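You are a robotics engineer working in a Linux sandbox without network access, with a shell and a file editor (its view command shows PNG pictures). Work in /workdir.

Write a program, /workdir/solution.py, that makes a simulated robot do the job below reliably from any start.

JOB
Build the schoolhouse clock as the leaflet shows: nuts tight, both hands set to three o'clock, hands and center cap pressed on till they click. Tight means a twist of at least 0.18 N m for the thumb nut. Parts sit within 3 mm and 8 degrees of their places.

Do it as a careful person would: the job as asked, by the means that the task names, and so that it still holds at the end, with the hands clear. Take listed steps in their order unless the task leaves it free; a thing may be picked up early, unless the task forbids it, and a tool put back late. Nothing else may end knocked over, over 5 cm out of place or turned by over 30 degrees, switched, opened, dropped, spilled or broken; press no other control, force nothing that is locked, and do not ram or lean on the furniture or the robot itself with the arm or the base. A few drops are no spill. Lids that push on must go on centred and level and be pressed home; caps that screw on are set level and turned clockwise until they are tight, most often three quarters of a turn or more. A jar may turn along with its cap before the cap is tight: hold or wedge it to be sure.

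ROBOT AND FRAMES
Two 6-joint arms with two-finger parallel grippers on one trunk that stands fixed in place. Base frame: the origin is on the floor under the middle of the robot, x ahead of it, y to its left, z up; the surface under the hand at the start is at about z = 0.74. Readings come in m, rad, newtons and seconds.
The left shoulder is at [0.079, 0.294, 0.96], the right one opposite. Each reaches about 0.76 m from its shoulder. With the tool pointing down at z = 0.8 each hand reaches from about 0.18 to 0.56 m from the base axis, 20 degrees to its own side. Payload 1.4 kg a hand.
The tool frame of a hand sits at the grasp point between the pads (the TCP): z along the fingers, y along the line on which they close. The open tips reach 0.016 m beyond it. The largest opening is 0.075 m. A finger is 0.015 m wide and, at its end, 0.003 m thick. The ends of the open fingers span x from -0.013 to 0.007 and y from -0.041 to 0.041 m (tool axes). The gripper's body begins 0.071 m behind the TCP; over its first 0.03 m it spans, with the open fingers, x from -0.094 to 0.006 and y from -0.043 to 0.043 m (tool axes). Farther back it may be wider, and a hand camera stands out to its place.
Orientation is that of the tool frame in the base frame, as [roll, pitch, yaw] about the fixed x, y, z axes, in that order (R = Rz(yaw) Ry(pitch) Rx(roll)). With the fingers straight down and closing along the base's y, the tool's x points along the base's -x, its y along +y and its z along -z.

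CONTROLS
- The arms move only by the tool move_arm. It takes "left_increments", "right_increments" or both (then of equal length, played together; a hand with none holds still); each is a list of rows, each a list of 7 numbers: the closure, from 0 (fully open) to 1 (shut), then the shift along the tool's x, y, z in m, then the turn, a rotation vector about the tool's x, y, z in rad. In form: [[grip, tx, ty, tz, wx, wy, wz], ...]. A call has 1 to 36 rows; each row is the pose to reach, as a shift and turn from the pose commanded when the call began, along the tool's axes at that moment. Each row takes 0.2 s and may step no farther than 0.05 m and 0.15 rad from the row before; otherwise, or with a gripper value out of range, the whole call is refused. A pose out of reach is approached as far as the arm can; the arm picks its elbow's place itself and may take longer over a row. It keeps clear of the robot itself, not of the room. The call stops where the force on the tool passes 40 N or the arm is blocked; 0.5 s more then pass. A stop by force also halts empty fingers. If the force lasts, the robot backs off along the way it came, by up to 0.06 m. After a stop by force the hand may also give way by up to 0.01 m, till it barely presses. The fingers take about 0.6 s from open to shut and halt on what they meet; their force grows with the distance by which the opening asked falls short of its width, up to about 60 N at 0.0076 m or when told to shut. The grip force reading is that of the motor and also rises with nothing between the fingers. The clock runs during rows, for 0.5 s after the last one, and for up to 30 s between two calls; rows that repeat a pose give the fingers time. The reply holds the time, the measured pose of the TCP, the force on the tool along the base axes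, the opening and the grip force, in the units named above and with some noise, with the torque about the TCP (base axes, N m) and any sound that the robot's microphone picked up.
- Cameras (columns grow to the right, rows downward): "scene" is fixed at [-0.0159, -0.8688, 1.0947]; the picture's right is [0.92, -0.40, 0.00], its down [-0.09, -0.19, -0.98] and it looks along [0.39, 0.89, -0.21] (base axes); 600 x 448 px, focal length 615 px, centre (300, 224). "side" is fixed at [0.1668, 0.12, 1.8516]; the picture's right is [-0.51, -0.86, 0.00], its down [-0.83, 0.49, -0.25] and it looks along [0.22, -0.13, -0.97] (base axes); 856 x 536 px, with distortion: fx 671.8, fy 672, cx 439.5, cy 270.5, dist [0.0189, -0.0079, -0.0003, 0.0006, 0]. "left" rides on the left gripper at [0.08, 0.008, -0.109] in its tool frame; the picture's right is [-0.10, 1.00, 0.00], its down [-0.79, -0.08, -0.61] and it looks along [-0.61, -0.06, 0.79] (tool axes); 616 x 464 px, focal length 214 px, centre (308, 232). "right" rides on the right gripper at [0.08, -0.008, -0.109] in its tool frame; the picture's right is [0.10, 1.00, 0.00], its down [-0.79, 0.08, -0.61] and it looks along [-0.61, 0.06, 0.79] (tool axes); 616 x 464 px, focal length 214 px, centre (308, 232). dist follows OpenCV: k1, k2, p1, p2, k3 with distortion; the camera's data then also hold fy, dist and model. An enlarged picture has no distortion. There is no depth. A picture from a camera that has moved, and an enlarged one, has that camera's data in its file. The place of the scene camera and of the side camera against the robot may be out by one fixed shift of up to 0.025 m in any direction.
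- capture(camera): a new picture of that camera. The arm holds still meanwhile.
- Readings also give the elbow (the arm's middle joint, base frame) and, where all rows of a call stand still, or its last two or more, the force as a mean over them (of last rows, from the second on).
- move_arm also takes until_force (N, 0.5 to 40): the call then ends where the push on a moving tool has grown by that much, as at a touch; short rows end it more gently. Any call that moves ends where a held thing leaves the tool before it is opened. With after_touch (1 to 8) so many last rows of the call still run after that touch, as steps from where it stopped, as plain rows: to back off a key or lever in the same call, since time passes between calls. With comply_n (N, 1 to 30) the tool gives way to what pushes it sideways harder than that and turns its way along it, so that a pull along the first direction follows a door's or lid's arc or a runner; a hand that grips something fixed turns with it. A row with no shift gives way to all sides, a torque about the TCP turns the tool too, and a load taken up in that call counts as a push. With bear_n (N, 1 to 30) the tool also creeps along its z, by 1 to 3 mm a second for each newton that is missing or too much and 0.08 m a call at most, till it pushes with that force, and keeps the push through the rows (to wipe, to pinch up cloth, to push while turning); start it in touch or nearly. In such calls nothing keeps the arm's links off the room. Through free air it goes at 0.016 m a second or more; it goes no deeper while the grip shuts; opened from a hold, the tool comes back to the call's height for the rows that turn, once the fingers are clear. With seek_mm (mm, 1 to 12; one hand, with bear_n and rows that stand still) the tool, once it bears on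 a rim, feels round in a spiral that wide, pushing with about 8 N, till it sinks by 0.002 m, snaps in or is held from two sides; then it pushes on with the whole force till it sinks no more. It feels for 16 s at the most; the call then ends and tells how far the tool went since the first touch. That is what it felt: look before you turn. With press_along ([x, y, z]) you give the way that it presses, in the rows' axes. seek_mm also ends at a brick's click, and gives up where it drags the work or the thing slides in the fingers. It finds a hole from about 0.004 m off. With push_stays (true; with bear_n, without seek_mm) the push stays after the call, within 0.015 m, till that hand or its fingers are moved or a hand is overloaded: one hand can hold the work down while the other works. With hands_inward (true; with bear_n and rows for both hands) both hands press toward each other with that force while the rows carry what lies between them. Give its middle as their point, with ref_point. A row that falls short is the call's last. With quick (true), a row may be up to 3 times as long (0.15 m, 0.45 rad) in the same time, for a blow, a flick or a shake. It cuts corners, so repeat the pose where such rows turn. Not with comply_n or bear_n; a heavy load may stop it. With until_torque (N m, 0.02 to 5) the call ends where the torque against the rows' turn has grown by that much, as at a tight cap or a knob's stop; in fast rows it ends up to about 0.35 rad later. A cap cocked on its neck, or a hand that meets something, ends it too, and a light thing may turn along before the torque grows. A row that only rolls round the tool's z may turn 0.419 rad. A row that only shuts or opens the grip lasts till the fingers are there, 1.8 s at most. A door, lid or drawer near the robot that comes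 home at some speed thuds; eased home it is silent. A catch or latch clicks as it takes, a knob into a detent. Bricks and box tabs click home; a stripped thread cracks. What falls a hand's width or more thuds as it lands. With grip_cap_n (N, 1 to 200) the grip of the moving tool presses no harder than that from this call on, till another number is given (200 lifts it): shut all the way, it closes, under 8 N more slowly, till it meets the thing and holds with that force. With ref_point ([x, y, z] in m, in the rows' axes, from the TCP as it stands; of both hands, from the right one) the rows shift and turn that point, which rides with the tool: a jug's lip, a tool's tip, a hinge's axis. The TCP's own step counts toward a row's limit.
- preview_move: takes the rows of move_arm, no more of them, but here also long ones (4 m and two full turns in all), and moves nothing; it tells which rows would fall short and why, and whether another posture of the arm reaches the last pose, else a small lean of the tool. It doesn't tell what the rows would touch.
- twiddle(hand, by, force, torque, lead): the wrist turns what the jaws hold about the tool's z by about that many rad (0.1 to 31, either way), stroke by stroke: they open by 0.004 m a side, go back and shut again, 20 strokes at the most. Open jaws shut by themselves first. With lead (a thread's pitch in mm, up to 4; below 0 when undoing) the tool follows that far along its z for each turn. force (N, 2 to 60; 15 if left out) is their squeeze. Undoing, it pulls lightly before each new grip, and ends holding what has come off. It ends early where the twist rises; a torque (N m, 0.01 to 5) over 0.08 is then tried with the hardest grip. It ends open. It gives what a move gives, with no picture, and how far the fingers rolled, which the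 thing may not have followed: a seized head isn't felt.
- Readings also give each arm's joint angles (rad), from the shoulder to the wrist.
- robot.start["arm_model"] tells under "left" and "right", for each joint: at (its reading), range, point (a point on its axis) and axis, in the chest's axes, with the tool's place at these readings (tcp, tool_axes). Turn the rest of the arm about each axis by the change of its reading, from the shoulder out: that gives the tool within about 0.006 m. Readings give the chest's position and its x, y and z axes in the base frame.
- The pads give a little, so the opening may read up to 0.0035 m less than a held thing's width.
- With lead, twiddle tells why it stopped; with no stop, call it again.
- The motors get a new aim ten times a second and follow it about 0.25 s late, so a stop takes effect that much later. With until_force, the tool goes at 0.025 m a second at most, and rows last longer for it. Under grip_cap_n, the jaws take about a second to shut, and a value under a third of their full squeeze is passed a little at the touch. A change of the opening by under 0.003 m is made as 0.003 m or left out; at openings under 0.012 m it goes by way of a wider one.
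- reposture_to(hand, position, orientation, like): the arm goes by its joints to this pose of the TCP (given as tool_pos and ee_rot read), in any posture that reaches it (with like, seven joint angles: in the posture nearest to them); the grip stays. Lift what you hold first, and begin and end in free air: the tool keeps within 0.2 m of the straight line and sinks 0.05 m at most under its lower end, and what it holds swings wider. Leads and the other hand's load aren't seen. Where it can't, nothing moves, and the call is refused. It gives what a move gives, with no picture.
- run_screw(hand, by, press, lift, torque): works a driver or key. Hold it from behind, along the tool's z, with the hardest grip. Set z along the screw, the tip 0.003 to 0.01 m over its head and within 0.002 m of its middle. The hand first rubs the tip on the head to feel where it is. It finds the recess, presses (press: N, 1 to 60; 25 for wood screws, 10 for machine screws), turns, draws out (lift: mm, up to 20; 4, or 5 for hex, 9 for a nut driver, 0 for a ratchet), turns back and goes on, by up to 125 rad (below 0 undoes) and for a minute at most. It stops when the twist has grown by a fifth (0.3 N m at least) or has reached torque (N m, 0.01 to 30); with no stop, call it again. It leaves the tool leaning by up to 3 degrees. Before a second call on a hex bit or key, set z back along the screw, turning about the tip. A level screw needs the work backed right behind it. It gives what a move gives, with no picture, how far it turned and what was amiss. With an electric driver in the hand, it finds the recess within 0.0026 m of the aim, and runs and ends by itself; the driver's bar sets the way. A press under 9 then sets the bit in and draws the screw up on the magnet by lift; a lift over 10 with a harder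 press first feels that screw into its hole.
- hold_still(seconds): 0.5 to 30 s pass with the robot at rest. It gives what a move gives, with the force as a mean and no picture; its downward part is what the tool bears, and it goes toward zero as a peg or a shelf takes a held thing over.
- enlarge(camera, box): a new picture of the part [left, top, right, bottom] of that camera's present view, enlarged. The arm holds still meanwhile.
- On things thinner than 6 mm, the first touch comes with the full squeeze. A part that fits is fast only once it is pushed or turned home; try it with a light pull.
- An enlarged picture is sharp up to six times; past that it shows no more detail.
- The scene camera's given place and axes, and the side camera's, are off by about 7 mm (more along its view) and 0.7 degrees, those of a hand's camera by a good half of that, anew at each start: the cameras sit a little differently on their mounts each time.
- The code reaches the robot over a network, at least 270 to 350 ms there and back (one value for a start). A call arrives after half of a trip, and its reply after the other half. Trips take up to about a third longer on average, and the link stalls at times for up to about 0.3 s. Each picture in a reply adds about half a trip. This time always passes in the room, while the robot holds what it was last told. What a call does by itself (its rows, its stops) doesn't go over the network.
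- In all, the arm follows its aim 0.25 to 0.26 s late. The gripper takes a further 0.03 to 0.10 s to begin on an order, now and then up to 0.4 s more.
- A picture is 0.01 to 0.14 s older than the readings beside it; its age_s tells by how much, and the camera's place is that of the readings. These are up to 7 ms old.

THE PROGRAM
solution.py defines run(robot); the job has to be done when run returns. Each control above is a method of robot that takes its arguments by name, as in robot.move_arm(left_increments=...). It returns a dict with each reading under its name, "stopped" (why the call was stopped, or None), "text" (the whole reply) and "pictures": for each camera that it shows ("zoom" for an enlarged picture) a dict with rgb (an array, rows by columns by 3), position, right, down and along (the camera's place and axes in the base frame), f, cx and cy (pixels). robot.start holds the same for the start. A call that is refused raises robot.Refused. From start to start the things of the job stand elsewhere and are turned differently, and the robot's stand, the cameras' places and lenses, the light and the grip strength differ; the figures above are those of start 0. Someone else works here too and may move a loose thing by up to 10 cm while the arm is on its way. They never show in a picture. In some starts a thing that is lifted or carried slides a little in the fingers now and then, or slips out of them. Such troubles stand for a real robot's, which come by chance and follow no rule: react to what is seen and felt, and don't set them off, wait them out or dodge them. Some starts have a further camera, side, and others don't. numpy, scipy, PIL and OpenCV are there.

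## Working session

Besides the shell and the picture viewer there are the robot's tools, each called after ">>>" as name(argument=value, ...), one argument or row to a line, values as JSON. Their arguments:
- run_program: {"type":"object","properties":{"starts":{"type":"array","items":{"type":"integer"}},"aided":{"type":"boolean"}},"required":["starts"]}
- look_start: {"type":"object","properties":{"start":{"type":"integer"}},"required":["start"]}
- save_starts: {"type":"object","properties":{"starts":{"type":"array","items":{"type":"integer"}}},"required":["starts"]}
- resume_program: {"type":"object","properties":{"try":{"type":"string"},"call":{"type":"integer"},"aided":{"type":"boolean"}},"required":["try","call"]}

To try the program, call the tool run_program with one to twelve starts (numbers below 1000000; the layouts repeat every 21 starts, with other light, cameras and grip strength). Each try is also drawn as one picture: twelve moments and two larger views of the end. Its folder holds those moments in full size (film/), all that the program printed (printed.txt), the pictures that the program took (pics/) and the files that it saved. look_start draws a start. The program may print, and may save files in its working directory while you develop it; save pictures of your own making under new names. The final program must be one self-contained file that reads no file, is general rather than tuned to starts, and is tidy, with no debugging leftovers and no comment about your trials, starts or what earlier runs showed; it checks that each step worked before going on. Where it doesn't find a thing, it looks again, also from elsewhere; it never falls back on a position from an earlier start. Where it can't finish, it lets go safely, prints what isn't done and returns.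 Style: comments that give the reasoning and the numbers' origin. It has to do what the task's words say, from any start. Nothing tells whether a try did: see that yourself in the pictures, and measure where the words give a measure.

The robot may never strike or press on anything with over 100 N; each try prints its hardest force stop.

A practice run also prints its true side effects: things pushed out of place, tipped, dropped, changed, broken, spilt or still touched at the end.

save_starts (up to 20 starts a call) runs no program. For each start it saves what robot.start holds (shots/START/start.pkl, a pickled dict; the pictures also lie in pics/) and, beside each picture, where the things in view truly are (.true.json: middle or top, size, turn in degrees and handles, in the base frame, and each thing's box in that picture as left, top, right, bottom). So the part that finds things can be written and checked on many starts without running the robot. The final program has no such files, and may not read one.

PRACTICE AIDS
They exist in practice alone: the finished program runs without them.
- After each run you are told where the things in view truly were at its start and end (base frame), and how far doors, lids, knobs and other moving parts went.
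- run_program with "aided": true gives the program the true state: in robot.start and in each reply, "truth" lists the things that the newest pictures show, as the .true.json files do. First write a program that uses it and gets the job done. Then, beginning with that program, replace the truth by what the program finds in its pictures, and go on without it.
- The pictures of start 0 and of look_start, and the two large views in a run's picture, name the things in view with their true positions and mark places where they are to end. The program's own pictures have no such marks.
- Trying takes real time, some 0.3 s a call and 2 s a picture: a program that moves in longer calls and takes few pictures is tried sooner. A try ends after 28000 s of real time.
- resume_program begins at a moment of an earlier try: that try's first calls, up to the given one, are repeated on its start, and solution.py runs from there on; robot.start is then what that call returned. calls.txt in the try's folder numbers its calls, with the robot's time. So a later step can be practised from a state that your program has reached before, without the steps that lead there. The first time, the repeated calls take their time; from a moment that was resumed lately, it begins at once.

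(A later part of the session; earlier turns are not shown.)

>>> run_program(
  starts=[105,106,107,108,109,110,111,112,113,114,115,116],
)

```text
start 105: the program ran to its end; ended at 1620 s after 844 calls; force stops 0; side effects: none; picture: runs/048_start105/film.png
truly, at the start (base frame, m): clock back middle [0.471, 0.122, 0.77], turned -89.0 degrees; minute gear middle [0.479, -0.022, 0.763], turned 158.0 degrees; double gear middle [0.303, 0.034, 0.747], turned 21.0 degrees; hour gear middle [0.619, 0.174, 0.755], turned -10.0 degrees; clock dial middle [0.543, 0.323, 0.746], turned 75.0 degrees; thumb nut middle [0.309, -0.167, 0.745], turned 39.0 degrees; thumb nut middle [0.389, 0.0, 0.745], turned -154.0 degrees; thumb nut middle [0.555, 0.002, 0.745], turned -5.0 degrees; short hour hand middle [0.539, -0.091, 0.744], turned -137.0 degrees; long minute hand middle [0.316, 0.138, 0.744], turned 111.0 degrees; center cap middle [0.363, -0.1, 0.745], turned 82.0 degrees; top bar middle [0.35, -0.5, 0.748], turned -90.0 degrees; red bead middle [0.365, -0.348, 0.748], turned -90.0 degrees; middle beam middle [0.415, -0.5, 0.746], turned -90.0 degrees; green bead middle [0.431, -0.348, 0.748], turned -90.0 degrees; yellow bead middle [0.365, -0.282, 0.748], turned -90.0 degrees
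truly, at the end (base frame, m): clock back middle [0.366, 0.013, 0.77], turned -170.0 degrees; minute gear middle [0.362, 0.034, 0.771], turned -110.0 degrees; double gear middle [0.331, 0.028, 0.755], turned -166.0 degrees; hour gear middle [0.362, 0.034, 0.77], turned -138.0 degrees; clock dial middle [0.365, 0.015, 0.77], turned -170.0 degrees; thumb nut middle [0.296, 0.08, 0.773], turned -78.0 degrees; thumb nut middle [0.378, -0.048, 0.773], turned 79.0 degrees; thumb nut middle [0.408, 0.101, 0.773], turned -7.0 degrees; short hour hand middle [0.35, 0.032, 0.781], turned -171.0 degrees; long minute hand middle [0.367, 0.011, 0.79], turned -168.0 degrees; center cap middle [0.362, 0.034, 0.8], turned -107.0 degrees; yellow bead middle [0.365, -0.282, 0.748], turned -90.0 degrees; red bead middle [0.365, -0.348, 0.748], turned -90.0 degrees; blue bead middle [0.365, -0.216, 0.748], turned -90.0 degrees; blue bead middle [0.431, -0.282, 0.748], turned -90.0 degrees; green bead middle [0.431, -0.348, 0.748], turned -90.0 degrees
trouble: 843 injected in stroke
The clock is built.

start 106: the program ran to its end; ended at 1394 s after 810 calls; force stops 0; side effects: none; picture: runs/048_start106/film.png
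truly, at the start (base frame, m): clock back middle [0.587, 0.066, 0.77], turned -93.0 degrees; minute gear middle [0.355, 0.152, 0.763], turned -99.0 degrees; double gear middle [0.646, 0.291, 0.747], turned 170.0 degrees; hour gear middle [0.587, -0.139, 0.755], turned 84.0 degrees; clock dial middle [0.512, 0.334, 0.746], turned 0.0 degrees; thumb nut middle [0.38, -0.151, 0.745], turned -90.0 degrees; thumb nut middle [0.507, -0.097, 0.745], turned 68.0 degrees; thumb nut middle [0.435, 0.158, 0.745], turned -145.0 degrees; short hour hand middle [0.369, 0.075, 0.744], turned -65.0 degrees; long minute hand middle [0.378, 0.249, 0.744], turned 132.0 degrees; center cap middle [0.423, 0.053, 0.745], turned -152.0 degrees; red bead middle [0.415, -0.348, 0.748], turned -90.0 degrees; top bar middle [0.4, -0.5, 0.748], turned -90.0 degrees; yellow bead middle [0.415, -0.282, 0.748], turned -90.0 degrees; middle beam middle [0.465, -0.5, 0.746], turned -90.0 degrees; green bead middle [0.481, -0.348, 0.748], turned -90.0 degrees
truly, at the end (base frame, m): clock back middle [0.368, -0.074, 0.77], turned 139.0 degrees; minute gear middle [0.382, -0.059, 0.771], turned 58.0 degrees; double gear middle [0.357, -0.038, 0.755], turned -51.0 degrees; hour gear middle [0.382, -0.059, 0.77], turned 20.0 degrees; clock dial middle [0.368, -0.074, 0.77], turned 139.0 degrees; thumb nut middle [0.376, 0.022, 0.773], turned -66.0 degrees; thumb nut middle [0.326, -0.122, 0.773], turned 44.0 degrees; thumb nut middle [0.462, -0.053, 0.773], turned 84.0 degrees; short hour hand middle [0.373, -0.05, 0.781], turned 135.0 degrees; long minute hand middle [0.378, 0.249, 0.744], turned 132.0 degrees; center cap middle [0.323, 0.054, 0.745], turned -167.0 degrees; yellow bead middle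 [0.415, -0.282, 0.748], turned -90.0 degrees; red bead middle [0.415, -0.348, 0.748], turned -90.0 degrees; blue bead middle [0.415, -0.216, 0.748], turned -90.0 degrees; blue bead middle [0.481, -0.282, 0.748], turned -90.0 degrees; green bead middle [0.481, -0.348, 0.748], turned -90.0 degrees
trouble: 1257 the hour hand does not point to three o'clock
trouble: 1289 the hour hand does not point to three o'clock
trouble: 1321 the hour hand does not point to three o'clock
trouble: 1352 the hour hand does not point to three o'clock
trouble: 1386 the hour hand does not point to three o'clock
Given up: the hour hand does not point to three o'clock
Not done: hour hand, minute hand, cap

start 107: the program ran to its end; ended at 1520 s after 863 calls; force stops 0; side effects: none; picture: runs/048_start107/film.png
truly, at the start (base frame, m): clock back middle [0.515, 0.157, 0.77], turned -82.0 degrees; minute gear middle [0.384, 0.104, 0.763], turned 44.0 degrees; double gear middle [0.667, 0.094, 0.747], turned 84.0 degrees; hour gear middle [0.577, 0.009, 0.755], turned 66.0 degrees; clock dial middle [0.556, 0.395, 0.746], turned -38.0 degrees; thumb nut middle [0.436, -0.053, 0.745], turned -121.0 degrees; thumb nut middle [0.651, -0.168, 0.745], turned -154.0 degrees; thumb nut middle [0.429, 0.014, 0.745], turned -144.0 degrees; short hour hand middle [0.334, 0.089, 0.744], turned -95.0 degrees; long minute hand middle [0.384, 0.3, 0.744], turned 119.0 degrees; center cap middle [0.588, -0.085, 0.745], turned 102.0 degrees; blue bead middle [0.415, -0.166, 0.748], turned -90.0 degrees; yellow bead middle [0.415, -0.232, 0.748], turned -90.0 degrees; yellow bead middle [0.481, -0.166, 0.748], turned -90.0 degrees; blue bead middle [0.481, -0.232,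 0.748], turned -90.0 degrees; red bead middle [0.415, -0.298, 0.748], turned -90.0 degrees
truly, at the end (base frame, m): clock back middle [0.4, 0.066, 0.77], turned 158.0 degrees; minute gear middle [0.408, 0.085, 0.771], turned -89.0 degrees; double gear middle [0.378, 0.098, 0.755], turned 60.0 degrees; hour gear middle [0.408, 0.086, 0.77], turned 59.0 degrees; clock dial middle [0.402, 0.067, 0.77], turned 158.0 degrees; thumb nut middle [0.377, 0.007, 0.773], turned -55.0 degrees; thumb nut middle [0.377, 0.16, 0.773], turned -98.0 degrees; thumb nut middle [0.482, 0.117, 0.773], turned -155.0 degrees; short hour hand middle [0.396, 0.091, 0.781], turned 158.0 degrees; long minute hand middle [0.4, 0.064, 0.79], turned 158.0 degrees; center cap middle [0.408, 0.085, 0.8], turned 72.0 degrees; red bead middle [0.415, -0.298, 0.748], turned -90.0 degrees; yellow bead middle [0.415, -0.232, 0.748], turned -90.0 degrees; top bar middle [0.4, -0.45, 0.748], turned -90.0 degrees; blue bead middle [0.415, -0.166, 0.748], turned -90.0 degrees; green bead middle [0.481, -0.298, 0.748], turned -90.0 degrees
trouble: 208 moved meanwhile: minute hand
trouble: 826 injected in stroke
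The clock is built.

start 108: the program ran to its end; ended at 1403 s after 779 calls; force stops 0; side effects: none; picture: runs/048_start108/film.png
truly, at the start (base frame, m): clock back middle [0.445, 0.134, 0.77], turned 0.0 degrees; minute gear middle [0.61, 0.045, 0.763], turned -128.0 degrees; double gear middle [0.557, -0.025, 0.747], turned 71.0 degrees; hour gear middle [0.537, -0.128, 0.755], turned -82.0 degrees; clock dial middle [0.591, 0.338, 0.746], turned -98.0 degrees; thumb nut middle [0.579, 0.106, 0.745], turned -43.0 degrees; thumb nut middle [0.453, -0.031, 0.745], turned -159.0 degrees; thumb nut middle [0.432, -0.105, 0.745], turned 120.0 degrees; short hour hand middle [0.665, -0.118, 0.744], turned -131.0 degrees; long minute hand middle [0.376, 0.344, 0.744], turned -29.0 degrees; center cap middle [0.582, 0.21, 0.745], turned 62.0 degrees; blue bead middle [0.415, -0.216, 0.748], turned -90.0 degrees; yellow bead middle [0.481, -0.216, 0.748], turned -90.0 degrees; yellow bead middle [0.415, -0.282, 0.748], turned -90.0 degrees; blue bead middle [0.481, -0.282, 0.748], turned -90.0 degrees; red bead middle [0.547, -0.216, 0.748], turned -90.0 degrees
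truly, at the end (base frame, m): clock back middle [0.413, 0.077, 0.77], turned -168.0 degrees; minute gear middle [0.408, 0.098, 0.771], turned 111.0 degrees; double gear middle [0.377, 0.091, 0.755], turned 41.0 degrees; hour gear middle [0.409, 0.098, 0.77], turned -119.0 degrees; clock dial middle [0.413, 0.079, 0.77], turned -168.0 degrees; thumb nut middle [0.451, 0.166, 0.773], turned -59.0 degrees; thumb nut middle [0.426, 0.016, 0.773], turned -19.0 degrees; thumb nut middle [0.34, 0.141, 0.773], turned 50.0 degrees; short hour hand middle [0.397, 0.094, 0.781], turned -161.0 degrees; long minute hand middle [0.376, 0.344, 0.744], turned -29.0 degrees; center cap middle [0.582, 0.21, 0.745], turned 62.0 degrees; yellow bead middle [0.415, -0.282, 0.748], turned -90.0 degrees; red bead middle [0.415, -0.348, 0.748], turned -90.0 degrees; blue bead middle [0.415, -0.216, 0.748], turned -90.0 degrees; blue bead middle [0.481, -0.282, 0.748], turned -90.0 degrees; green bead middle [0.481, -0.348, 0.748], turned -90.0 degrees
trouble: 594 injected when tight
trouble: 1257 the hour hand does not point to three o'clock
trouble: 1291 the hour hand does not point to three o'clock
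trouble: 1326 the hour hand does not point to three o'clock
trouble: 1360 the hour hand does not point to three o'clock
trouble: 1394 the hour hand does not point to three o'clock
Given up: the hour hand does not point to three o'clock
Not done: hour hand, minute hand, cap

start 109: the program ran to its end; ended at 1491 s after 817 calls; force stops 0; side effects: none; picture: runs/048_start109/film.png
truly, at the start (base frame, m): clock back middle [0.424, 0.138, 0.77], turned 92.0 degrees; minute gear middle [0.523, 0.009, 0.763], turned -160.0 degrees; double gear middle [0.522, -0.063, 0.747], turned 160.0 degrees; hour gear middle [0.632, 0.161, 0.755], turned -81.0 degrees; clock dial middle [0.558, 0.333, 0.746], turned -88.0 degrees; thumb nut middle [0.378, -0.099, 0.745], turned 9.0 degrees; thumb nut middle [0.331, -0.001, 0.745], turned 10.0 degrees; thumb nut middle [0.386, 0.008, 0.745], turned 97.0 degrees; short hour hand middle [0.331, -0.184, 0.744], turned 157.0 degrees; long minute hand middle [0.388, 0.383, 0.744], turned -37.0 degrees; center cap middle [0.598, 0.076, 0.745], turned -136.0 degrees; top bar middle [0.4, -0.5, 0.748], turned -90.0 degrees; red bead middle [0.415, -0.348, 0.748], turned -90.0 degrees; middle beam middle [0.465, -0.5, 0.746], turned -90.0 degrees; yellow bead middle [0.415, -0.282, 0.748], turned -90.0 degrees; green bead middle [0.481, -0.348, 0.748], turned -90.0 degrees
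truly, at the end (base frame, m): clock back middle [0.397, 0.077, 0.77], turned 34.0 degrees; minute gear middle [0.409, 0.06, 0.771], turned 137.0 degrees; double gear middle [0.436, 0.078, 0.755], turned 167.0 degrees; hour gear middle [0.409, 0.061, 0.77], turned 168.0 degrees; clock dial middle [0.398, 0.076, 0.77], turned 33.0 degrees; thumb nut middle [0.393, -0.019, 0.773], turned -3.0 degrees; thumb nut middle [0.362, 0.13, 0.773], turned -5.0 degrees; thumb nut middle [0.488, 0.044, 0.773], turned -61.0 degrees; short hour hand middle [0.419, 0.068, 0.781], turned 34.0 degrees; long minute hand middle [0.396, 0.08, 0.79], turned 34.0 degrees; center cap middle [0.409, 0.06, 0.8], turned -177.0 degrees; yellow bead middle [0.415, -0.282, 0.748], turned -90.0 degrees; red bead middle [0.415, -0.348, 0.748], turned -90.0 degrees; blue bead middle [0.415, -0.216, 0.748], turned -90.0 degrees; top bar middle [0.4, -0.5, 0.748], turned -90.0 degrees; blue bead middle [0.481, -0.282, 0.748], turned -90.0 degrees
trouble: 775 injected in stroke
The clock is built.

start 110: the program ran to its end; ended at 1919 s after 1142 calls; force stops 0; side effects: none; picture: runs/048_start110/film.png
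truly, at the start (base frame, m): clock back middle [0.496, -0.114, 0.77], turned -135.0 degrees; minute gear middle [0.345, -0.042, 0.763], turned 151.0 degrees; double gear middle [0.435, -0.241, 0.747], turned 24.0 degrees; hour gear middle [0.418, 0.053, 0.755], turned 48.0 degrees; clock dial middle [0.658, 0.007, 0.746], turned 137.0 degrees; thumb nut middle [0.453, -0.372, 0.745], turned 106.0 degrees; thumb nut middle [0.407, -0.023, 0.745], turned 130.0 degrees; thumb nut middle [0.536, -0.253, 0.745], turned -157.0 degrees; short hour hand middle [0.283, -0.091, 0.744], turned 15.0 degrees; long minute hand middle [0.493, 0.113, 0.744], turned -122.0 degrees; center cap middle [0.37, -0.32, 0.745], turned 28.0 degrees; yellow bead middle [0.223, -0.316, 0.748], turned -135.0 degrees; red bead middle [0.269, -0.363, 0.748], turned -135.0 degrees; blue bead middle [0.176, -0.269, 0.748], turned -135.0 degrees; blue bead middle [0.176, -0.363, 0.748], turned -135.0 degrees; red bead middle [0.223, -0.409, 0.748], turned -135.0 degrees
truly, at the end (base frame, m): clock back middle [0.317, -0.081, 0.77], turned 22.0 degrees; minute gear middle [0.324, -0.1, 0.771], turned -38.0 degrees; double gear middle [0.354, -0.088, 0.755], turned 17.0 degrees; hour gear middle [0.324, -0.101, 0.77], turned -12.0 degrees; clock dial middle [0.317, -0.082, 0.77], turned 22.0 degrees; thumb nut middle [0.398, -0.132, 0.773], turned 26.0 degrees; thumb nut middle [0.293, -0.022, 0.773], turned -67.0 degrees; thumb nut middle [0.292, -0.174, 0.773], turned 156.0 degrees; short hour hand middle [0.337, -0.097, 0.781], turned 14.0 degrees; long minute hand middle [0.315, -0.079, 0.789], turned -158.0 degrees; center cap middle [0.37, -0.32, 0.745], turned 28.0 degrees; yellow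 bead middle [0.223, -0.316, 0.748], turned -135.0 degrees; blue bead middle [0.176, -0.269, 0.748], turned -135.0 degrees; red bead middle [0.269, -0.363, 0.748], turned -135.0 degrees; blue bead middle [0.176, -0.363, 0.748], turned -135.0 degrees; red bead middle [0.223, -0.409, 0.748], turned -135.0 degrees
trouble: 1359 the hour hand does not point to three o'clock
trouble: 1391 the hour hand does not point to three o'clock
trouble: 1422 the hour hand does not point to three o'clock
trouble: 1453 the hour hand does not point to three o'clock
trouble: 1494 moved meanwhile: minute hand
trouble: 1519 the right arm was stopped: stopped in row 6 (right hand): the held thi
trouble: 1769 the minute hand does not find its place
trouble: 1849 the minute hand does not click
trouble: 1912 the minute hand does not click
Given up: the minute hand does not click
Not done: minute hand, cap

start 111: the program ran to its end; ended at 1575 s after 855 calls; force stops 0; side effects: none; picture: runs/048_start111/film.png
truly, at the start (base frame, m): clock back middle [0.481, 0.02, 0.77], turned -90.0 degrees; minute gear middle [0.465, -0.24, 0.763], turned 10.0 degrees; double gear middle [0.565, -0.152, 0.747], turned -42.0 degrees; hour gear middle [0.57, -0.251, 0.755], turned -105.0 degrees; clock dial middle [0.537, 0.223, 0.746], turned 174.0 degrees; thumb nut middle [0.467, -0.135, 0.745], turned 85.0 degrees; thumb nut middle [0.352, -0.081, 0.745], turned 47.0 degrees; thumb nut middle [0.405, -0.198, 0.745], turned -10.0 degrees; short hour hand middle [0.34, -0.004, 0.744], turned -159.0 degrees; long minute hand middle [0.401, 0.166, 0.744], turned 27.0 degrees; center cap middle [0.621, -0.047, 0.745], turned -170.0 degrees; blue bead middle [0.365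, -0.316, 0.748], turned -90.0 degrees; yellow bead middle [0.365, -0.382, 0.748], turned -90.0 degrees; yellow bead middle [0.431, -0.316, 0.748], turned -90.0 degrees; blue bead middle [0.431, -0.382, 0.748], turned -90.0 degrees; red bead middle [0.365, -0.448, 0.748], turned -90.0 degrees
truly, at the end (base frame, m): clock back middle [0.352, -0.067, 0.77], turned 151.0 degrees; minute gear middle [0.362, -0.049, 0.771], turned -11.0 degrees; double gear middle [0.334, -0.033, 0.755], turned -83.0 degrees; hour gear middle [0.362, -0.048, 0.77], turned 142.0 degrees; clock dial middle [0.353, -0.067, 0.77], turned 151.0 degrees; thumb nut middle [0.339, 0.029, 0.773], turned 36.0 degrees; thumb nut middle [0.439, -0.025, 0.773], turned -97.0 degrees; thumb nut middle [0.322, -0.122, 0.773], turned -41.0 degrees; short hour hand middle [0.351, -0.042, 0.781], turned 152.0 degrees; long minute hand middle [0.351, -0.069, 0.79], turned 152.0 degrees; center cap middle [0.362, -0.048, 0.8], turned -133.0 degrees; blue bead middle [0.365, -0.316, 0.748], turned -90.0 degrees; yellow bead middle [0.365, -0.382, 0.748], turned -90.0 degrees; yellow bead middle [0.431, -0.316, 0.748], turned -90.0 degrees; red bead middle [0.365, -0.448, 0.748], turned -90.0 degrees; blue bead middle [0.431, -0.382, 0.748], turned -90.0 degrees
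trouble: 114 the nut is not where it was
trouble: 830 injected in stroke
The clock is built.

start 112: the program ran to its end; ended at 1483 s after 818 calls; force stops 0; side effects: none; picture: runs/048_start112/film.png
truly, at the start (base frame, m): clock back middle [0.561, -0.078, 0.77], turned 34.0 degrees; minute gear middle [0.385, 0.041, 0.763], turned 28.0 degrees; double gear middle [0.498, -0.396, 0.747], turned -150.0 degrees; hour gear middle [0.533, -0.261, 0.755], turned -154.0 degrees; clock dial middle [0.721, 0.076, 0.746], turned -140.0 degrees; thumb nut middle [0.358, -0.154, 0.745], turned 107.0 degrees; thumb nut middle [0.324, -0.077, 0.745], turned -169.0 degrees; thumb nut middle [0.467, -0.172, 0.745], turned -65.0 degrees; short hour hand middle [0.417, -0.21, 0.744], turned 46.0 degrees; long minute hand middle [0.578, 0.158, 0.744], turned -170.0 degrees; center cap middle [0.462, 0.086, 0.745], turned 29.0 degrees; yellow bead middle [0.293, -0.245, 0.748], turned -135.0 degrees; red bead middle [0.34, -0.292, 0.748], turned -135.0 degrees; blue bead middle [0.247, -0.199, 0.748], turned -135.0 degrees; blue bead middle [0.247, -0.292, 0.748], turned -135.0 degrees; red bead middle [0.293, -0.339, 0.748], turned -135.0 degrees
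truly, at the end (base frame, m): clock back middle [0.34, -0.064, 0.77], turned 33.0 degrees; minute gear middle [0.351, -0.082, 0.771], turned -157.0 degrees; double gear middle [0.378, -0.064, 0.755], turned -95.0 degrees; hour gear middle [0.351, -0.082, 0.77], turned -5.0 degrees; clock dial middle [0.341, -0.065, 0.77], turned 33.0 degrees; thumb nut middle [0.305, -0.012, 0.773], turned -59.0 degrees; thumb nut middle [0.43, -0.098, 0.773], turned 122.0 degrees; thumb nut middle [0.335, -0.161, 0.773], turned -76.0 degrees; short hour hand middle [0.361, -0.074, 0.781], turned 38.0 degrees; long minute hand middle [0.573, 0.161, 0.744], turned 180.0 degrees; center cap middle [0.462, 0.086, 0.745], turned 29.0 degrees; blue bead middle [0.247, -0.292, 0.748], turned -135.0 degrees; green bead middle [0.2, -0.339, 0.748], turned -135.0 degrees; yellow bead middle [0.2, -0.245, 0.748], turned -135.0 degrees; red bead middle [0.153, -0.292, 0.748], turned -135.0 degrees; red bead middle [0.293, -0.339, 0.748], turned -135.0 degrees
trouble: 704 injected when tight
trouble: 1340 the hour hand does not point to three o'clock
trouble: 1375 the hour hand does not point to three o'clock
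trouble: 1408 the hour hand does not point to three o'clock
trouble: 1441 the hour hand does not point to three o'clock
trouble: 1475 the hour hand does not point to three o'clock
Given up: the hour hand does not point to three o'clock
Not done: hour hand, minute hand, cap

start 113: the program ran to its end; ended at 1420 s after 749 calls; force stops 0; side effects: none; picture: runs/048_start113/film.png
truly, at the start (base frame, m): clock back middle [0.473, 0.123, 0.77], turned -94.0 degrees; minute gear middle [0.456, -0.119, 0.763], turned 2.0 degrees; double gear middle [0.623, 0.166, 0.747], turned 69.0 degrees; hour gear middle [0.601, -0.149, 0.755], turned -177.0 degrees; clock dial middle [0.521, 0.35, 0.746], turned 49.0 degrees; thumb nut middle [0.301, -0.137, 0.745], turned -146.0 degrees; thumb nut middle [0.484, -0.05, 0.745], turned -46.0 degrees; thumb nut middle [0.33, 0.092, 0.745], turned -74.0 degrees; short hour hand middle [0.344, 0.297, 0.744], turned -53.0 degrees; long minute hand middle [0.338, 0.394, 0.744], turned 52.0 degrees; center cap middle [0.386, -0.052, 0.745], turned -133.0 degrees; red bead middle [0.365, -0.348, 0.748], turned -90.0 degrees; top bar middle [0.35, -0.5, 0.748], turned -90.0 degrees; yellow bead middle [0.365, -0.282, 0.748], turned -90.0 degrees; green bead middle [0.431, -0.348, 0.748], turned -90.0 degrees; middle beam middle [0.415, -0.5, 0.746], turned -90.0 degrees
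truly, at the end (base frame, m): clock back middle [0.341, 0.093, 0.77], turned 34.0 degrees; minute gear middle [0.353, 0.076, 0.771], turned -178.0 degrees; double gear middle [0.38, 0.094, 0.755], turned 116.0 degrees; hour gear middle [0.353, 0.076, 0.77], turned 2.0 degrees; clock dial middle [0.342, 0.092, 0.77], turned 34.0 degrees; thumb nut middle [0.432, 0.06, 0.773], turned -56.0 degrees; thumb nut middle [0.338, -0.004, 0.773], turned -139.0 degrees; thumb nut middle [0.306, 0.145, 0.773], turned -105.0 degrees; short hour hand middle [0.363, 0.083, 0.781], turned 33.0 degrees; long minute hand middle [0.341, 0.096, 0.79], turned 31.0 degrees; center cap middle [0.353, 0.075, 0.8], turned 157.0 degrees; yellow bead middle [0.365, -0.282, 0.748], turned -90.0 degrees; red bead middle [0.365, -0.348, 0.748], turned -90.0 degrees; blue bead middle [0.365, -0.216, 0.748], turned -90.0 degrees; blue bead middle [0.431, -0.282, 0.748], turned -90.0 degrees; green bead middle [0.431, -0.348, 0.748], turned -90.0 degrees
trouble: 738 injected in stroke
The clock is built.

start 114: the program ran to its end; ended at 1487 s after 784 calls; force stops 0; side effects: none; picture: runs/048_start114/film.png
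truly, at the start (base frame, m): clock back middle [0.353, 0.117, 0.77], turned 86.0 degrees; minute gear middle [0.475, -0.014, 0.763], turned -121.0 degrees; double gear middle [0.581, 0.095, 0.747], turned 78.0 degrees; hour gear middle [0.378, -0.125, 0.755], turned -176.0 degrees; clock dial middle [0.501, 0.335, 0.746], turned -74.0 degrees; thumb nut middle [0.477, -0.092, 0.745], turned -38.0 degrees; thumb nut middle [0.513, 0.068, 0.745], turned -1.0 degrees; thumb nut middle [0.297, -0.065, 0.745], turned 179.0 degrees; short hour hand middle [0.389, -0.026, 0.744], turned 90.0 degrees; long minute hand middle [0.3, 0.367, 0.744], turned 114.0 degrees; center cap middle [0.647, -0.156, 0.745], turned 45.0 degrees; blue bead middle [0.315, -0.216, 0.748], turned -90.0 degrees; yellow bead middle [0.381, -0.216, 0.748], turned -90.0 degrees; red bead middle [0.447, -0.216, 0.748], turned -90.0 degrees; yellow bead middle [0.315, -0.282, 0.748], turned -90.0 degrees; blue bead middle [0.381, -0.282, 0.748], turned -90.0 degrees
truly, at the end (base frame, m): clock back middle [0.324, 0.096, 0.77], turned -171.0 degrees; minute gear middle [0.321, 0.117, 0.771], turned -70.0 degrees; double gear middle [0.289, 0.111, 0.755], turned 95.0 degrees; hour gear middle [0.321, 0.117, 0.77], turned -137.0 degrees; clock dial middle [0.324, 0.097, 0.77], turned -170.0 degrees; thumb nut middle [0.368, 0.182, 0.773], turned 58.0 degrees; thumb nut middle [0.255, 0.164, 0.773], turned 131.0 degrees; thumb nut middle [0.335, 0.034, 0.773], turned -142.0 degrees; short hour hand middle [0.309, 0.117, 0.781], turned 179.0 degrees; long minute hand middle [0.297, 0.369, 0.744], turned 114.0 degrees; center cap middle [0.647, -0.156, 0.745], turned 45.0 degrees; yellow bead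 middle [0.315, -0.282, 0.748], turned -90.0 degrees; red bead middle [0.315, -0.348, 0.748], turned -90.0 degrees; blue bead middle [0.315, -0.216, 0.748], turned -90.0 degrees; blue bead middle [0.381, -0.282, 0.748], turned -90.0 degrees; green bead middle [0.381, -0.348, 0.748], turned -90.0 degrees
trouble: 318 the left arm was stopped: stopped in row 15 (left hand): the held thin
trouble: 646 the nut is not where it was
trouble: 1338 the hour hand does not point to three o'clock
trouble: 1374 the hour hand does not point to three o'clock
trouble: 1409 the hour hand does not point to three o'clock
trouble: 1444 the hour hand does not point to three o'clock
trouble: 1478 the hour hand does not point to three o'clock
Given up: the hour hand does not point to three o'clock
Not done: hour hand, minute hand, cap

start 115: the program ran to its end; ended at 1377 s after 746 calls; force stops 0; side effects: none; picture: runs/048_start115/film.png
truly, at the start (base frame, m): clock back middle [0.401, 0.111, 0.77], turned 98.0 degrees; minute gear middle [0.608, -0.079, 0.763], turned 126.0 degrees; double gear middle [0.546, -0.052, 0.747], turned -68.0 degrees; hour gear middle [0.565, 0.123, 0.755], turned -109.0 degrees; clock dial middle [0.535, 0.329, 0.746], turned 1.0 degrees; thumb nut middle [0.306, -0.028, 0.745], turned 43.0 degrees; thumb nut middle [0.37, -0.036, 0.745], turned -17.0 degrees; thumb nut middle [0.345, -0.098, 0.745], turned -78.0 degrees; short hour hand middle [0.574, -0.191, 0.744], turned -104.0 degrees; long minute hand middle [0.35, 0.309, 0.744], turned -108.0 degrees; center cap middle [0.287, -0.203, 0.745], turned -6.0 degrees; blue bead middle [0.365, -0.216, 0.748], turned -90.0 degrees; yellow bead middle [0.431, -0.216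, 0.748], turned -90.0 degrees; yellow bead middle [0.365, -0.282, 0.748], turned -90.0 degrees; blue bead middle [0.431, -0.282, 0.748], turned -90.0 degrees; red bead middle [0.497, -0.216, 0.748], turned -90.0 degrees
truly, at the end (base frame, m): clock back middle [0.349, 0.081, 0.77], turned 142.0 degrees; minute gear middle [0.362, 0.098, 0.771], turned -154.0 degrees; double gear middle [0.337, 0.117, 0.755], turned 49.0 degrees; hour gear middle [0.362, 0.098, 0.77], turned -94.0 degrees; clock dial middle [0.35, 0.081, 0.77], turned 142.0 degrees; thumb nut middle [0.311, 0.031, 0.773], turned 148.0 degrees; thumb nut middle [0.352, 0.178, 0.773], turned -1.0 degrees; thumb nut middle [0.442, 0.108, 0.773], turned 53.0 degrees; short hour hand middle [0.352, 0.106, 0.781], turned 142.0 degrees; long minute hand middle [0.348, 0.079, 0.79], turned 142.0 degrees; center cap middle [0.362, 0.098, 0.8], turned 139.0 degrees; yellow bead middle [0.365, -0.282, 0.748], turned -90.0 degrees; red bead middle [0.365, -0.348, 0.748], turned -90.0 degrees; blue bead middle [0.365, -0.216, 0.748], turned -90.0 degrees; blue bead middle [0.431, -0.282, 0.748], turned -90.0 degrees; green bead middle [0.431, -0.348, 0.748], turned -90.0 degrees
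trouble: 697 injected in stroke
The clock is built.

start 116: the program ran to its end; ended at 1468 s after 820 calls; force stops 0; side effects: none; picture: runs/048_start116/film.png
truly, at the start (base frame, m): clock back middle [0.481, 0.128, 0.77], turned -89.0 degrees; minute gear middle [0.629, 0.146, 0.763], turned -14.0 degrees; double gear middle [0.321, 0.067, 0.747], turned -120.0 degrees; hour gear middle [0.523, -0.117, 0.755], turned 3.0 degrees; clock dial middle [0.459, 0.314, 0.746], turned -93.0 degrees; thumb nut middle [0.347, 0.137, 0.745], turned 110.0 degrees; thumb nut middle [0.579, -0.028, 0.745], turned 37.0 degrees; thumb nut middle [0.334, 0.188, 0.745], turned -60.0 degrees; short hour hand middle [0.626, -0.136, 0.744], turned -30.0 degrees; long minute hand middle [0.305, 0.254, 0.744], turned -79.0 degrees; center cap middle [0.328, -0.016, 0.745], turned -68.0 degrees; top bar middle [0.35, -0.5, 0.748], turned -90.0 degrees; red bead middle [0.365, -0.348, 0.748], turned -90.0 degrees; middle beam middle [0.415, -0.5, 0.746], turned -90.0 degrees; yellow bead middle [0.365, -0.282, 0.748], turned -90.0 degrees; green bead middle [0.431, -0.348, 0.748], turned -90.0 degrees
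truly, at the end (base frame, m): clock back middle [0.378, -0.072, 0.77], turned -153.0 degrees; minute gear middle [0.368, -0.053, 0.771], turned -135.0 degrees; double gear middle [0.34, -0.068, 0.755], turned 82.0 degrees; hour gear middle [0.369, -0.053, 0.77], turned 79.0 degrees; clock dial middle [0.377, -0.071, 0.77], turned -153.0 degrees; thumb nut middle [0.291, -0.029, 0.773], turned -121.0 degrees; thumb nut middle [0.393, 0.024, 0.773], turned 15.0 degrees; thumb nut middle [0.407, -0.128, 0.773], turned -46.0 degrees; short hour hand middle [0.358, -0.06, 0.781], turned -148.0 degrees; long minute hand middle [0.305, 0.254, 0.744], turned -79.0 degrees; center cap middle [0.29, 0.073, 0.745], turned -53.0 degrees; yellow bead middle [0.365, -0.282, 0.748], turned -90.0 degrees; red bead middle [0.365, -0.348, 0.748], turned -90.0 degrees; blue bead middle [0.365, -0.216, 0.748], turned -90.0 degrees; blue bead middle [0.431, -0.282, 0.748], turned -90.0 degrees; green bead middle [0.431, -0.348, 0.748], turned -90.0 degrees
trouble: 609 injected when tight
trouble: 1319 the hour hand does not point to three o'clock
trouble: 1358 the hour hand does not point to three o'clock
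trouble: 1392 the hour hand does not point to three o'clock
trouble: 1426 the hour hand does not point to three o'clock
trouble: 1459 the hour hand does not point to three o'clock
Given up: the hour hand does not point to three o'clock
Not done: hour hand, minute hand, cap
```

```bash
cd /workdir; awk '$1>1225 && $1<1330' runs/048_start108/log.txt | grep -v " go \|close in" | cut -c1-160
```

```text
1229.6 clock 0.987 [ 393.16  102.9   740.62    0.12   -0.   -164.05]
1229.6   tipped? 0.791 0.791 [-0.09 -0.03 -0.27 -1.21  0.13  0.23]
1229.6 load hour hand 0.791 0.782 25.8 change [-0.07  0.04 -0.22 -0.02  0.01  0.05] in tool [ 0.36 -0.1  18.44]
1233.8    at [ 0.1  -0.33] 65.1 0.000434 push 0 [1.1, -1.5, -2.1] 
1235.5    at [-0.25  0.37] 53 0.000319 push 0 [-1.4, 1.3, -0.5] 
1237.1    at [ 1.31 -0.99] 49.6 0.000509 push 0 [-2.0, 1.2, 0.3] 
1237.1 clock 0.962 [ 392.66  102.94  741.66    0.22    0.08 -164.18]
1237.1 load hour hand 0.985 0.977 25.8 change [ 0.08 -0.17  0.17  0.03  0.    0.17] in tool [ 0.59  0.01 18.04]
1240.8    at [ 0.85 -1.2 ] 38.2 0.000714 push 2 [-2.6, 1.3, -1.2] 
1240.8 CAUGHT hour hand 1 [ 0.85 -1.2 ] in tool [1.21 0.84]
1242.1    at [ 0.59 -0.36] 37.4 0.000572 push 4 [1.9, -0.1, 4.1] 
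1243.3    at [ 0.6  -0.41] 36.9 0.000559 push 5.5 [0.3, -0.3, 4.7] 
1244.6    at [ 0.22 -0.7 ] 36.9 0.000563 push 7 [1.8, -0.8, 6.4] 
1245.9    at [ 0.91 -0.44] 36.5 -0.00135 push 8.5 [2.0, -0.2, 7.5] 
1247.2    at [ 0.86 -0.62] 36.1 -0.00135 push 10 [1.2, -0.9, 9.5] 
1248.4    at [ 0.76 -1.09] 35.7 0.000644 push 11.5 [0.2, 0.4, 9.1] 
1249.7    at [ 0.57 -1.03] 35.5 0.000645 push 13 [1.1, -1.2, 12.4] 
1251.0    at [ 0.66 -1.06] 35.2 -0.00334 push 14.5 [1.8, -1.0, 13.5] 
1252.3    at [ 1.02 -0.66] 33.8 -0.0015 push 16 [3.1, -2.5, 15.0] heard: snap
1257.1 clock 0.955 [ 393.09  102.89  741.8     0.22    0.07 -164.15]
1257.1 FITTED hour hand 0 0.935 [ 0.26 -0.48  0.15  0.01 -0.    9.69]
1257.1 TROUBLE the hour hand does not point to three o'clock
1270.7 clock 0.952 [ 392.93  101.    741.43    0.17   -0.06 -164.33]
1272.6 clock 0.968 [ 392.22  102.03  741.42    0.11    0.03 -164.25]
1272.6 FITTED hour hand 0 0.935 [ 0.28 -0.48  0.28  0.01  0.02  9.58]
1277.7 grip hour hand 25.8
1277.7 clock 0.92 [ 392.17  102.98  741.45    0.19    0.11 -164.19]
1277.7 load hour hand 0.912 0.911 25.8 change [ 0.02  0.01  0.05  0.02  0.01 -0.45] in tool [-1.33 -0.02 18.84]
1280.8    at [0.48 1.74] 35.9 0.0417 push 8 [1.0, -0.3, 7.1] 
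1280.8 clock 0.971 [ 391.46  101.87  740.33    0.21    0.16 -165.31]
1280.8 load hour hand 0.851 0.851 25.8 change [-0.03  0.04 -0.09  0.01  0.02  0.03] in tool [-1.37 -0.03 18.93]
1283.8    at [-0.56  0.99] 37 0.0464 push 8 [3.8, -2.5, 8.9] 
1283.8 clock 0.951 [ 391.52  101.81  740.32    0.17    0.16 -165.42]
1283.8 load hour hand 0.851 0.851 25.8 change [-0.02  0.03 -0.06  0.01  0.02  0.03] in tool [-1.36 -0.03 18.9 ]
1286.9    at [-0.47  0.84] 36.8 0.0433 push 8 [0.1, -0.2, 8.7] 
1291.4 clock 0.961 [ 392.01  102.47  741.73    0.11    0.07 -165.4 ]
1291.4 FITTED hour hand 0 0.901 [-0.43  0.22  0.07  0.01 -0.01  6.79]
1291.4 TROUBLE the hour hand does not point to three o'clock
1304.9 clock 0.956 [ 392.23  101.15  741.15    0.15   -0.03 -165.55]
1306.7 clock 0.962 [ 392.17  102.18  741.87    0.13    0.05 -165.38]
1306.7 FITTED hour hand 0 0.886 [-0.47  0.24 -0.04  0.01 -0.01  6.84]
1311.7 grip hour hand 25.8
1311.7 clock 0.967 [ 391.91  101.48  741.82    0.24    0.09 -165.4 ]
1311.7   tipped? 0.838 0.837 [ 0.29 -0.14 -0.06  0.31  0.03 -1.2 ]
1311.7 load hour hand 0.838 0.17 25.8 change [ 0.3  -0.17 -0.04  0.    0.   -1.18] in tool [-0.17 -0.   18.7 ]
1314.9    at [0.17 1.5 ] 35.4 0.0303 push 8 [2.7, -0.9, 6.2] 
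1314.9 clock 0.966 [ 391.06  100.71  740.36    0.16    0.2  -165.76]
1314.9 load hour hand 0.865 0.871 25.8 change [-0.02  0.03 -0.09  0.    0.    0.02] in tool [-0.2  -0.01 18.78]
1317.9    at [-0.83  0.74] 36.7 0.0306 push 8 [-0.4, 0.8, 6.9] 
1317.9 clock 0.966 [ 391.05  100.85  740.23    0.16    0.1  -165.79]
1317.9 load hour hand 0.864 0.864 25.8 change [-0.01  0.02 -0.06  0.   -0.    0.02] in tool [-0.19 -0.01 18.76]
1321.0    at [-0.77  0.91] 36.8 0.0281 push 8 [-2.0, 0.8, 6.9] 
1325.7 clock 0.961 [ 391.66  101.7   741.56    0.15    0.1  -165.59]
1325.7 FITTED hour hand 0 0.864 [-0.59  0.11 -0.12  0.01 -0.    7.34]
1325.7 TROUBLE the hour hand does not point to three o'clock
```

```bash
cd /workdir && awk '$1>1485' runs/048_start110/log.txt | grep -v " go \|close in\| spot \|   at \| clock " | cut -c1-190 | head -60; grep "stopped" runs/048_start110/play.txt runs/048_start114/play.txt | grep -o "stopped in row[^;]*;[^;]*;" | cut -c1-400
```

```text
1493.8 TROUBLE moved meanwhile: minute hand
1502.8 PLAN minute hand pick 1.11e-05 seat 0.00425 direct 0.61 staged inf
1502.8 PICK minute hand right 5.76 0
1509.1 locate minute hand 0.977 [418.05  69.   743.54   0.08  -0.03 -31.8 ] moved [-1.65  8.25  3.54]
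1511.4 locate minute hand 0.994 [419.14  69.78 744.5    0.08  -0.06 -31.71] moved [1.09 0.78 0.95]
1514.9 grip minute hand 19
1516.3 load minute hand 1 0.51 19 change [ 0.56 -0.23 -0.23  0.    0.    0.5 ] in tool [-0.65  0.08 18.66]
1519.0 TROUBLE the right arm was stopped: stopped in row 6 (right hand): the held thing left the tool; the commanded pose is now the measured one
1532.9 PLAN minute hand pick 0.000116 seat 0.00425 direct inf staged 1.62
1532.9 PICK minute hand left 5.76 0
1537.5 locate minute hand 0.664 [420.82  94.22 741.92   0.04   0.11 -33.21] moved [-2.69 -2.32  1.92]
1539.8 locate minute hand 0.629 [419.87  93.04 743.07  -0.     0.07 -33.77] moved [-0.95 -1.18  1.15]
1544.5 grip minute hand 19.4
1545.8   tipped? 0.836 0.855 [ 0.15 -0.35  0.09  0.12  6.16 -6.91]
1545.8 load minute hand 0.836 0.167 19.4 change [ 1.8  -1.52 -2.47 -0.    0.01 -4.06] in tool [-2.3  -0.41 19.41]
1545.8 PUT minute hand [390.    36.   740.     0.     0.    12.71]
1551.2   tipped? 0.8 0.852 [-1.62  1.01  2.39  0.34  5.96 -2.76]
1551.2 load minute hand 0.8 0.815 19.4 change [ 0.15 -0.11 -0.27 -0.    0.01 -0.26] in tool [-2.48 -0.45 19.68]
1557.8 locate minute hand 0.621 [387.41  36.1  743.34   0.     0.05  13.92] moved [-1.86  0.28  3.34]
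1557.8 PLAN minute hand pick 0.00651 seat 0.00425 direct 0.404 staged inf
1557.8 PICK minute hand right 5.76 0
1567.3 locate minute hand 0.79 [385.1   43.12 744.16   0.01   0.01  16.23] moved [-2.31  7.02  0.82]
1569.7 locate minute hand 0.682 [386.16  43.05 744.31   0.01   0.14  16.22] moved [ 1.06 -0.07  0.15]
1573.2 grip minute hand 19
1574.7   tipped? 0.804 0.878 [ 1.17 -0.56 -0.76  2.34  4.94 -2.56]
1574.7 load minute hand 0.804 0 19 change [ 3.18 -1.66 -3.59  0.    0.01 -0.47] in tool [-3.73  0.16 21.88]
1581.4   tipped? 0.608 0.608 [-2.33  1.28  3.59  2.55  4.   -1.29]
1581.4 load minute hand 0.608 0.558 19 change [-1.36  0.83  2.64  0.    0.    0.3 ] in tool [-2.13  0.21 19.24]
1586.7   tipped? 0.423 0.442 [-1.57  0.99  2.35  1.92  3.25 -1.51]
1586.7 load minute hand 0.423 0.423 19 change [-0.71  0.58  1.43  0.    0.   -0.22] in tool [-2.83  0.31 20.45]
1602.8   tipped? 0.404 0.484 [-4.04  2.56  1.76 -0.51 -7.31 -4.14]
1602.8 load minute hand 0.404 0.346 19 change [-0.3  -0.28  0.43 -0.    0.    1.12] in tool [-3.61 -0.24 21.45]
1618.9   tipped? 0.467 0.475 [-5.4   3.74  3.95  3.86 -5.37 -4.11]
1618.9 load minute hand 0.467 0.385 19 change [-6.04  3.58  4.41 -0.   -0.01 -5.26] in tool [ 3.3   0.29 17.49]
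1635.0   tipped? 0.404 0.444 [-0.36 -0.9  -0.1  -6.14  3.97  0.46]
1635.0 load minute hand 0.404 0.346 19 change [-0.11 -0.39 -0.01 -0.    0.    1.08] in tool [-3.83 -0.23 21.89]
1651.2   tipped? 0.403 0.444 [-4.17  3.75  2.8   1.14 -3.37 -5.45]
1651.2 load minute hand 0.403 0.346 19 change [-4.32  3.64  2.74 -0.   -0.   -7.19] in tool [ 1.82  1.19 19.15]
1667.3   tipped? 0.397 0.429 [-4.39  3.93  3.21  1.31 -3.36 -6.02]
1667.3 load minute hand 0.397 0.327 19 change [-4.57  3.86  3.21 -0.   -0.   -7.29] in tool [ 2.15  1.26 18.69]
1683.5   tipped? 0.377 0.377 [-4.43  3.35  2.7   1.01 -2.36 -5.78]
1683.5 load minute hand 0.377 0.346 19 change [-4.64  3.31  2.82 -0.   -0.   -6.41] in tool [ 1.95  0.75 19.08]
1699.7   tipped? 0.404 0.434 [-0.72 -0.48  0.64 -5.88  2.79  0.51]
1699.7 load minute hand 0.404 0.365 19 change [-0.5   0.04  0.59 -0.    0.    0.49] in tool [-3.28 -0.05 21.29]
1715.9   tipped? 0.381 0.393 [-5.23  4.27  4.38  0.22 -3.46 -5.05]
1715.9 load minute hand 0.381 0.346 19 change [-5.07  3.98  3.79 -0.   -0.   -7.01] in tool [ 2.65  1.11 18.11]
1732.0   tipped? 0.41 0.466 [-1.05  0.85 -2.58 -6.85 -2.03 -2.97]
1732.0 load minute hand 0.41 0.346 19 change [-2.78  2.49  0.32 -0.   -0.   -5.44] in tool [-0.08  0.95 21.56]
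1748.2   tipped? 0.404 0.423 [-0.3  -0.74  0.18 -3.99  1.62  1.03]
1748.2 load minute hand 0.404 0.346 19 change [ 0.   -0.38 -0.05 -0.    0.    0.99] in tool [-3.92 -0.17 21.93]
1764.4   tipped? 0.377 0.369 [-4.49 -0.13  0.81 -6.25 -0.59  0.65]
1764.4 load minute hand 0.377 0.308 19 change [-0.06 -0.48  0.06 -0.    0.    1.23] in tool [-3.92 -0.29 21.82]
1769.1 TROUBLE the minute hand does not find its place
1777.1 PUT minute hand [ 246. -276.  740.    0.    0.  105.]
1783.7   tipped? 0.481 0.481 [-2.35  1.24  3.54  2.38  4.51 -3.74]
1783.7 load minute hand 0.481 0.423 19 change [-1.37  0.8   2.63  0.    0.   -1.63] in tool [-2.14  0.18 19.25]
1790.3 locate minute hand 0.639 [ 246.22 -277.15  741.03   -0.09   -0.    107.52] moved [-0.63 -1.12  1.03]
1790.3 PLAN minute hand pick 0.225 seat 3.26e-05 direct 0.54 staged inf
1790.3 PICK minute hand right 5.76 0
1792.0 locate minute hand 0.617 [ 246.18 -277.25  743.12   -0.03    0.01  108.15] moved [-0.03 -0.1   2.09]
```

```bash
cd /workdir && grep -l "held thing" runs/*/log.txt; for f in $(grep -l "held thing" runs/*/log.txt); do grep -B3 "held thing" $f | cut -c1-130; echo; done; echo picks $(cat runs/03[6-9]*/log.txt runs/04*/log.txt | grep -c PICK); for h in "hour hand" "minute hand"; do echo $h; grep -h "FITTED $h" runs/04[015]*/log.txt runs/048_start{105,107,109,111,113,115}/log.txt | sed 's/\]//' | awk '{printf "%.1f ", $NF}'; echo; done
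```

```text
runs/043_start75/log.txt
runs/048_start110/log.txt
runs/048_start114/log.txt
 298.8 grip dial 47.6
 300.3 load dial 0.918 0.842 47.6 change [ 0.42 -0.27  0.2   0.08 -0.03 -0.21] in tool [-1.72  0.1  22.14]
 300.3 go left 3 1.97 [ 391.05   64.63  838.4    43.01 -174.7     0.16]
 302.5 TROUBLE the left arm was stopped: stopped in row 5 (left hand): the held thing left the tool; the commanded pose is now the

1514.9 grip minute hand 19
1516.3 load minute hand 1 0.51 19 change [ 0.56 -0.23 -0.23  0.    0.    0.5 ] in tool [-0.65  0.08 18.66]
1516.3 go right 3 2 [ 313.88  -95.54  839.02 -102.77  147.22   -0.12]
1519.0 TROUBLE the right arm was stopped: stopped in row 6 (right hand): the held thing left the tool; the commanded pose is now t

 311.1 grip dial 47.6
 312.7 load dial 0.947 0.897 47.6 change [ 0.51 -0.15 -0.26 -0.11  0.22 -0.01] in tool [ 0.06  0.01 22.23]
 312.7 go left 5 -4.96 [ 344.72  120.97  838.01  -51.35 -172.37   -0.26]
 318.0 TROUBLE the left arm was stopped: stopped in row 15 (left hand): the held thing left the tool; the commanded pose is now th

picks 1047
hour hand
-0.2 -0.4 0.1 1.4 0.2 0.3 0.1 -0.4 0.3 -0.1 0.2 0.5 0.2 0.1 -0.3 -0.1 0.2 -0.2 -0.1 0.2 -0.1 -0.5 0.3 0.3 -0.2 -0.6 -0.1 -0.3 0.1 0.1 0.0 0.0 0.3 0.1 -0.2 0.1 0.3 -0.2 0.4 0.2 0.4 0.3 -0.0 -0.1 -0.0 -0.1 -0.3 0.0 0.1 -0.4 -0.3 1.0 0.0 -0.0 -0.1 0.3 -0.1 -0.2 -0.2 -0.7 0.2 0.2 -0.1 0.8 -0.1 -0.1 -0.9 -0.1 -0.3 0.5 0.5 0.2 0.0 0.5 -0.0 -0.2 -0.4 -0.1 -0.2 
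minute hand
0.2 0.2 1.5 1.3 -0.0 0.1 0.2 0.2 -0.0 0.0 0.2 -0.0 -0.4 -0.4 -0.2 -0.2 -0.1 -0.1 -0.2 -0.3 0.3 0.1 -0.1 -0.1 0.3 0.4 0.2 0.0 0.1 0.1 0.1 0.1 -0.0 -0.0 -0.4 -0.2 -0.1 -0.1 0.3 0.3 0.2 0.3 -0.1 -0.1 -0.2 -0.1 -0.2 -0.2 -0.6 -0.4 1.4 1.2 -0.2 -0.1 0.2 0.4 0.1 0.2 0.1 -0.0 0.1 0.2 0.2 0.1 -1.3 1.3 1.3 0.0 0.2 0.4 0.4 1.1 0.6 0.6 0.0 -0.1 0.0 0.2 -0.7 -2.1 -2.2 -0.2 -0.1 -0.1 -0.1 
```

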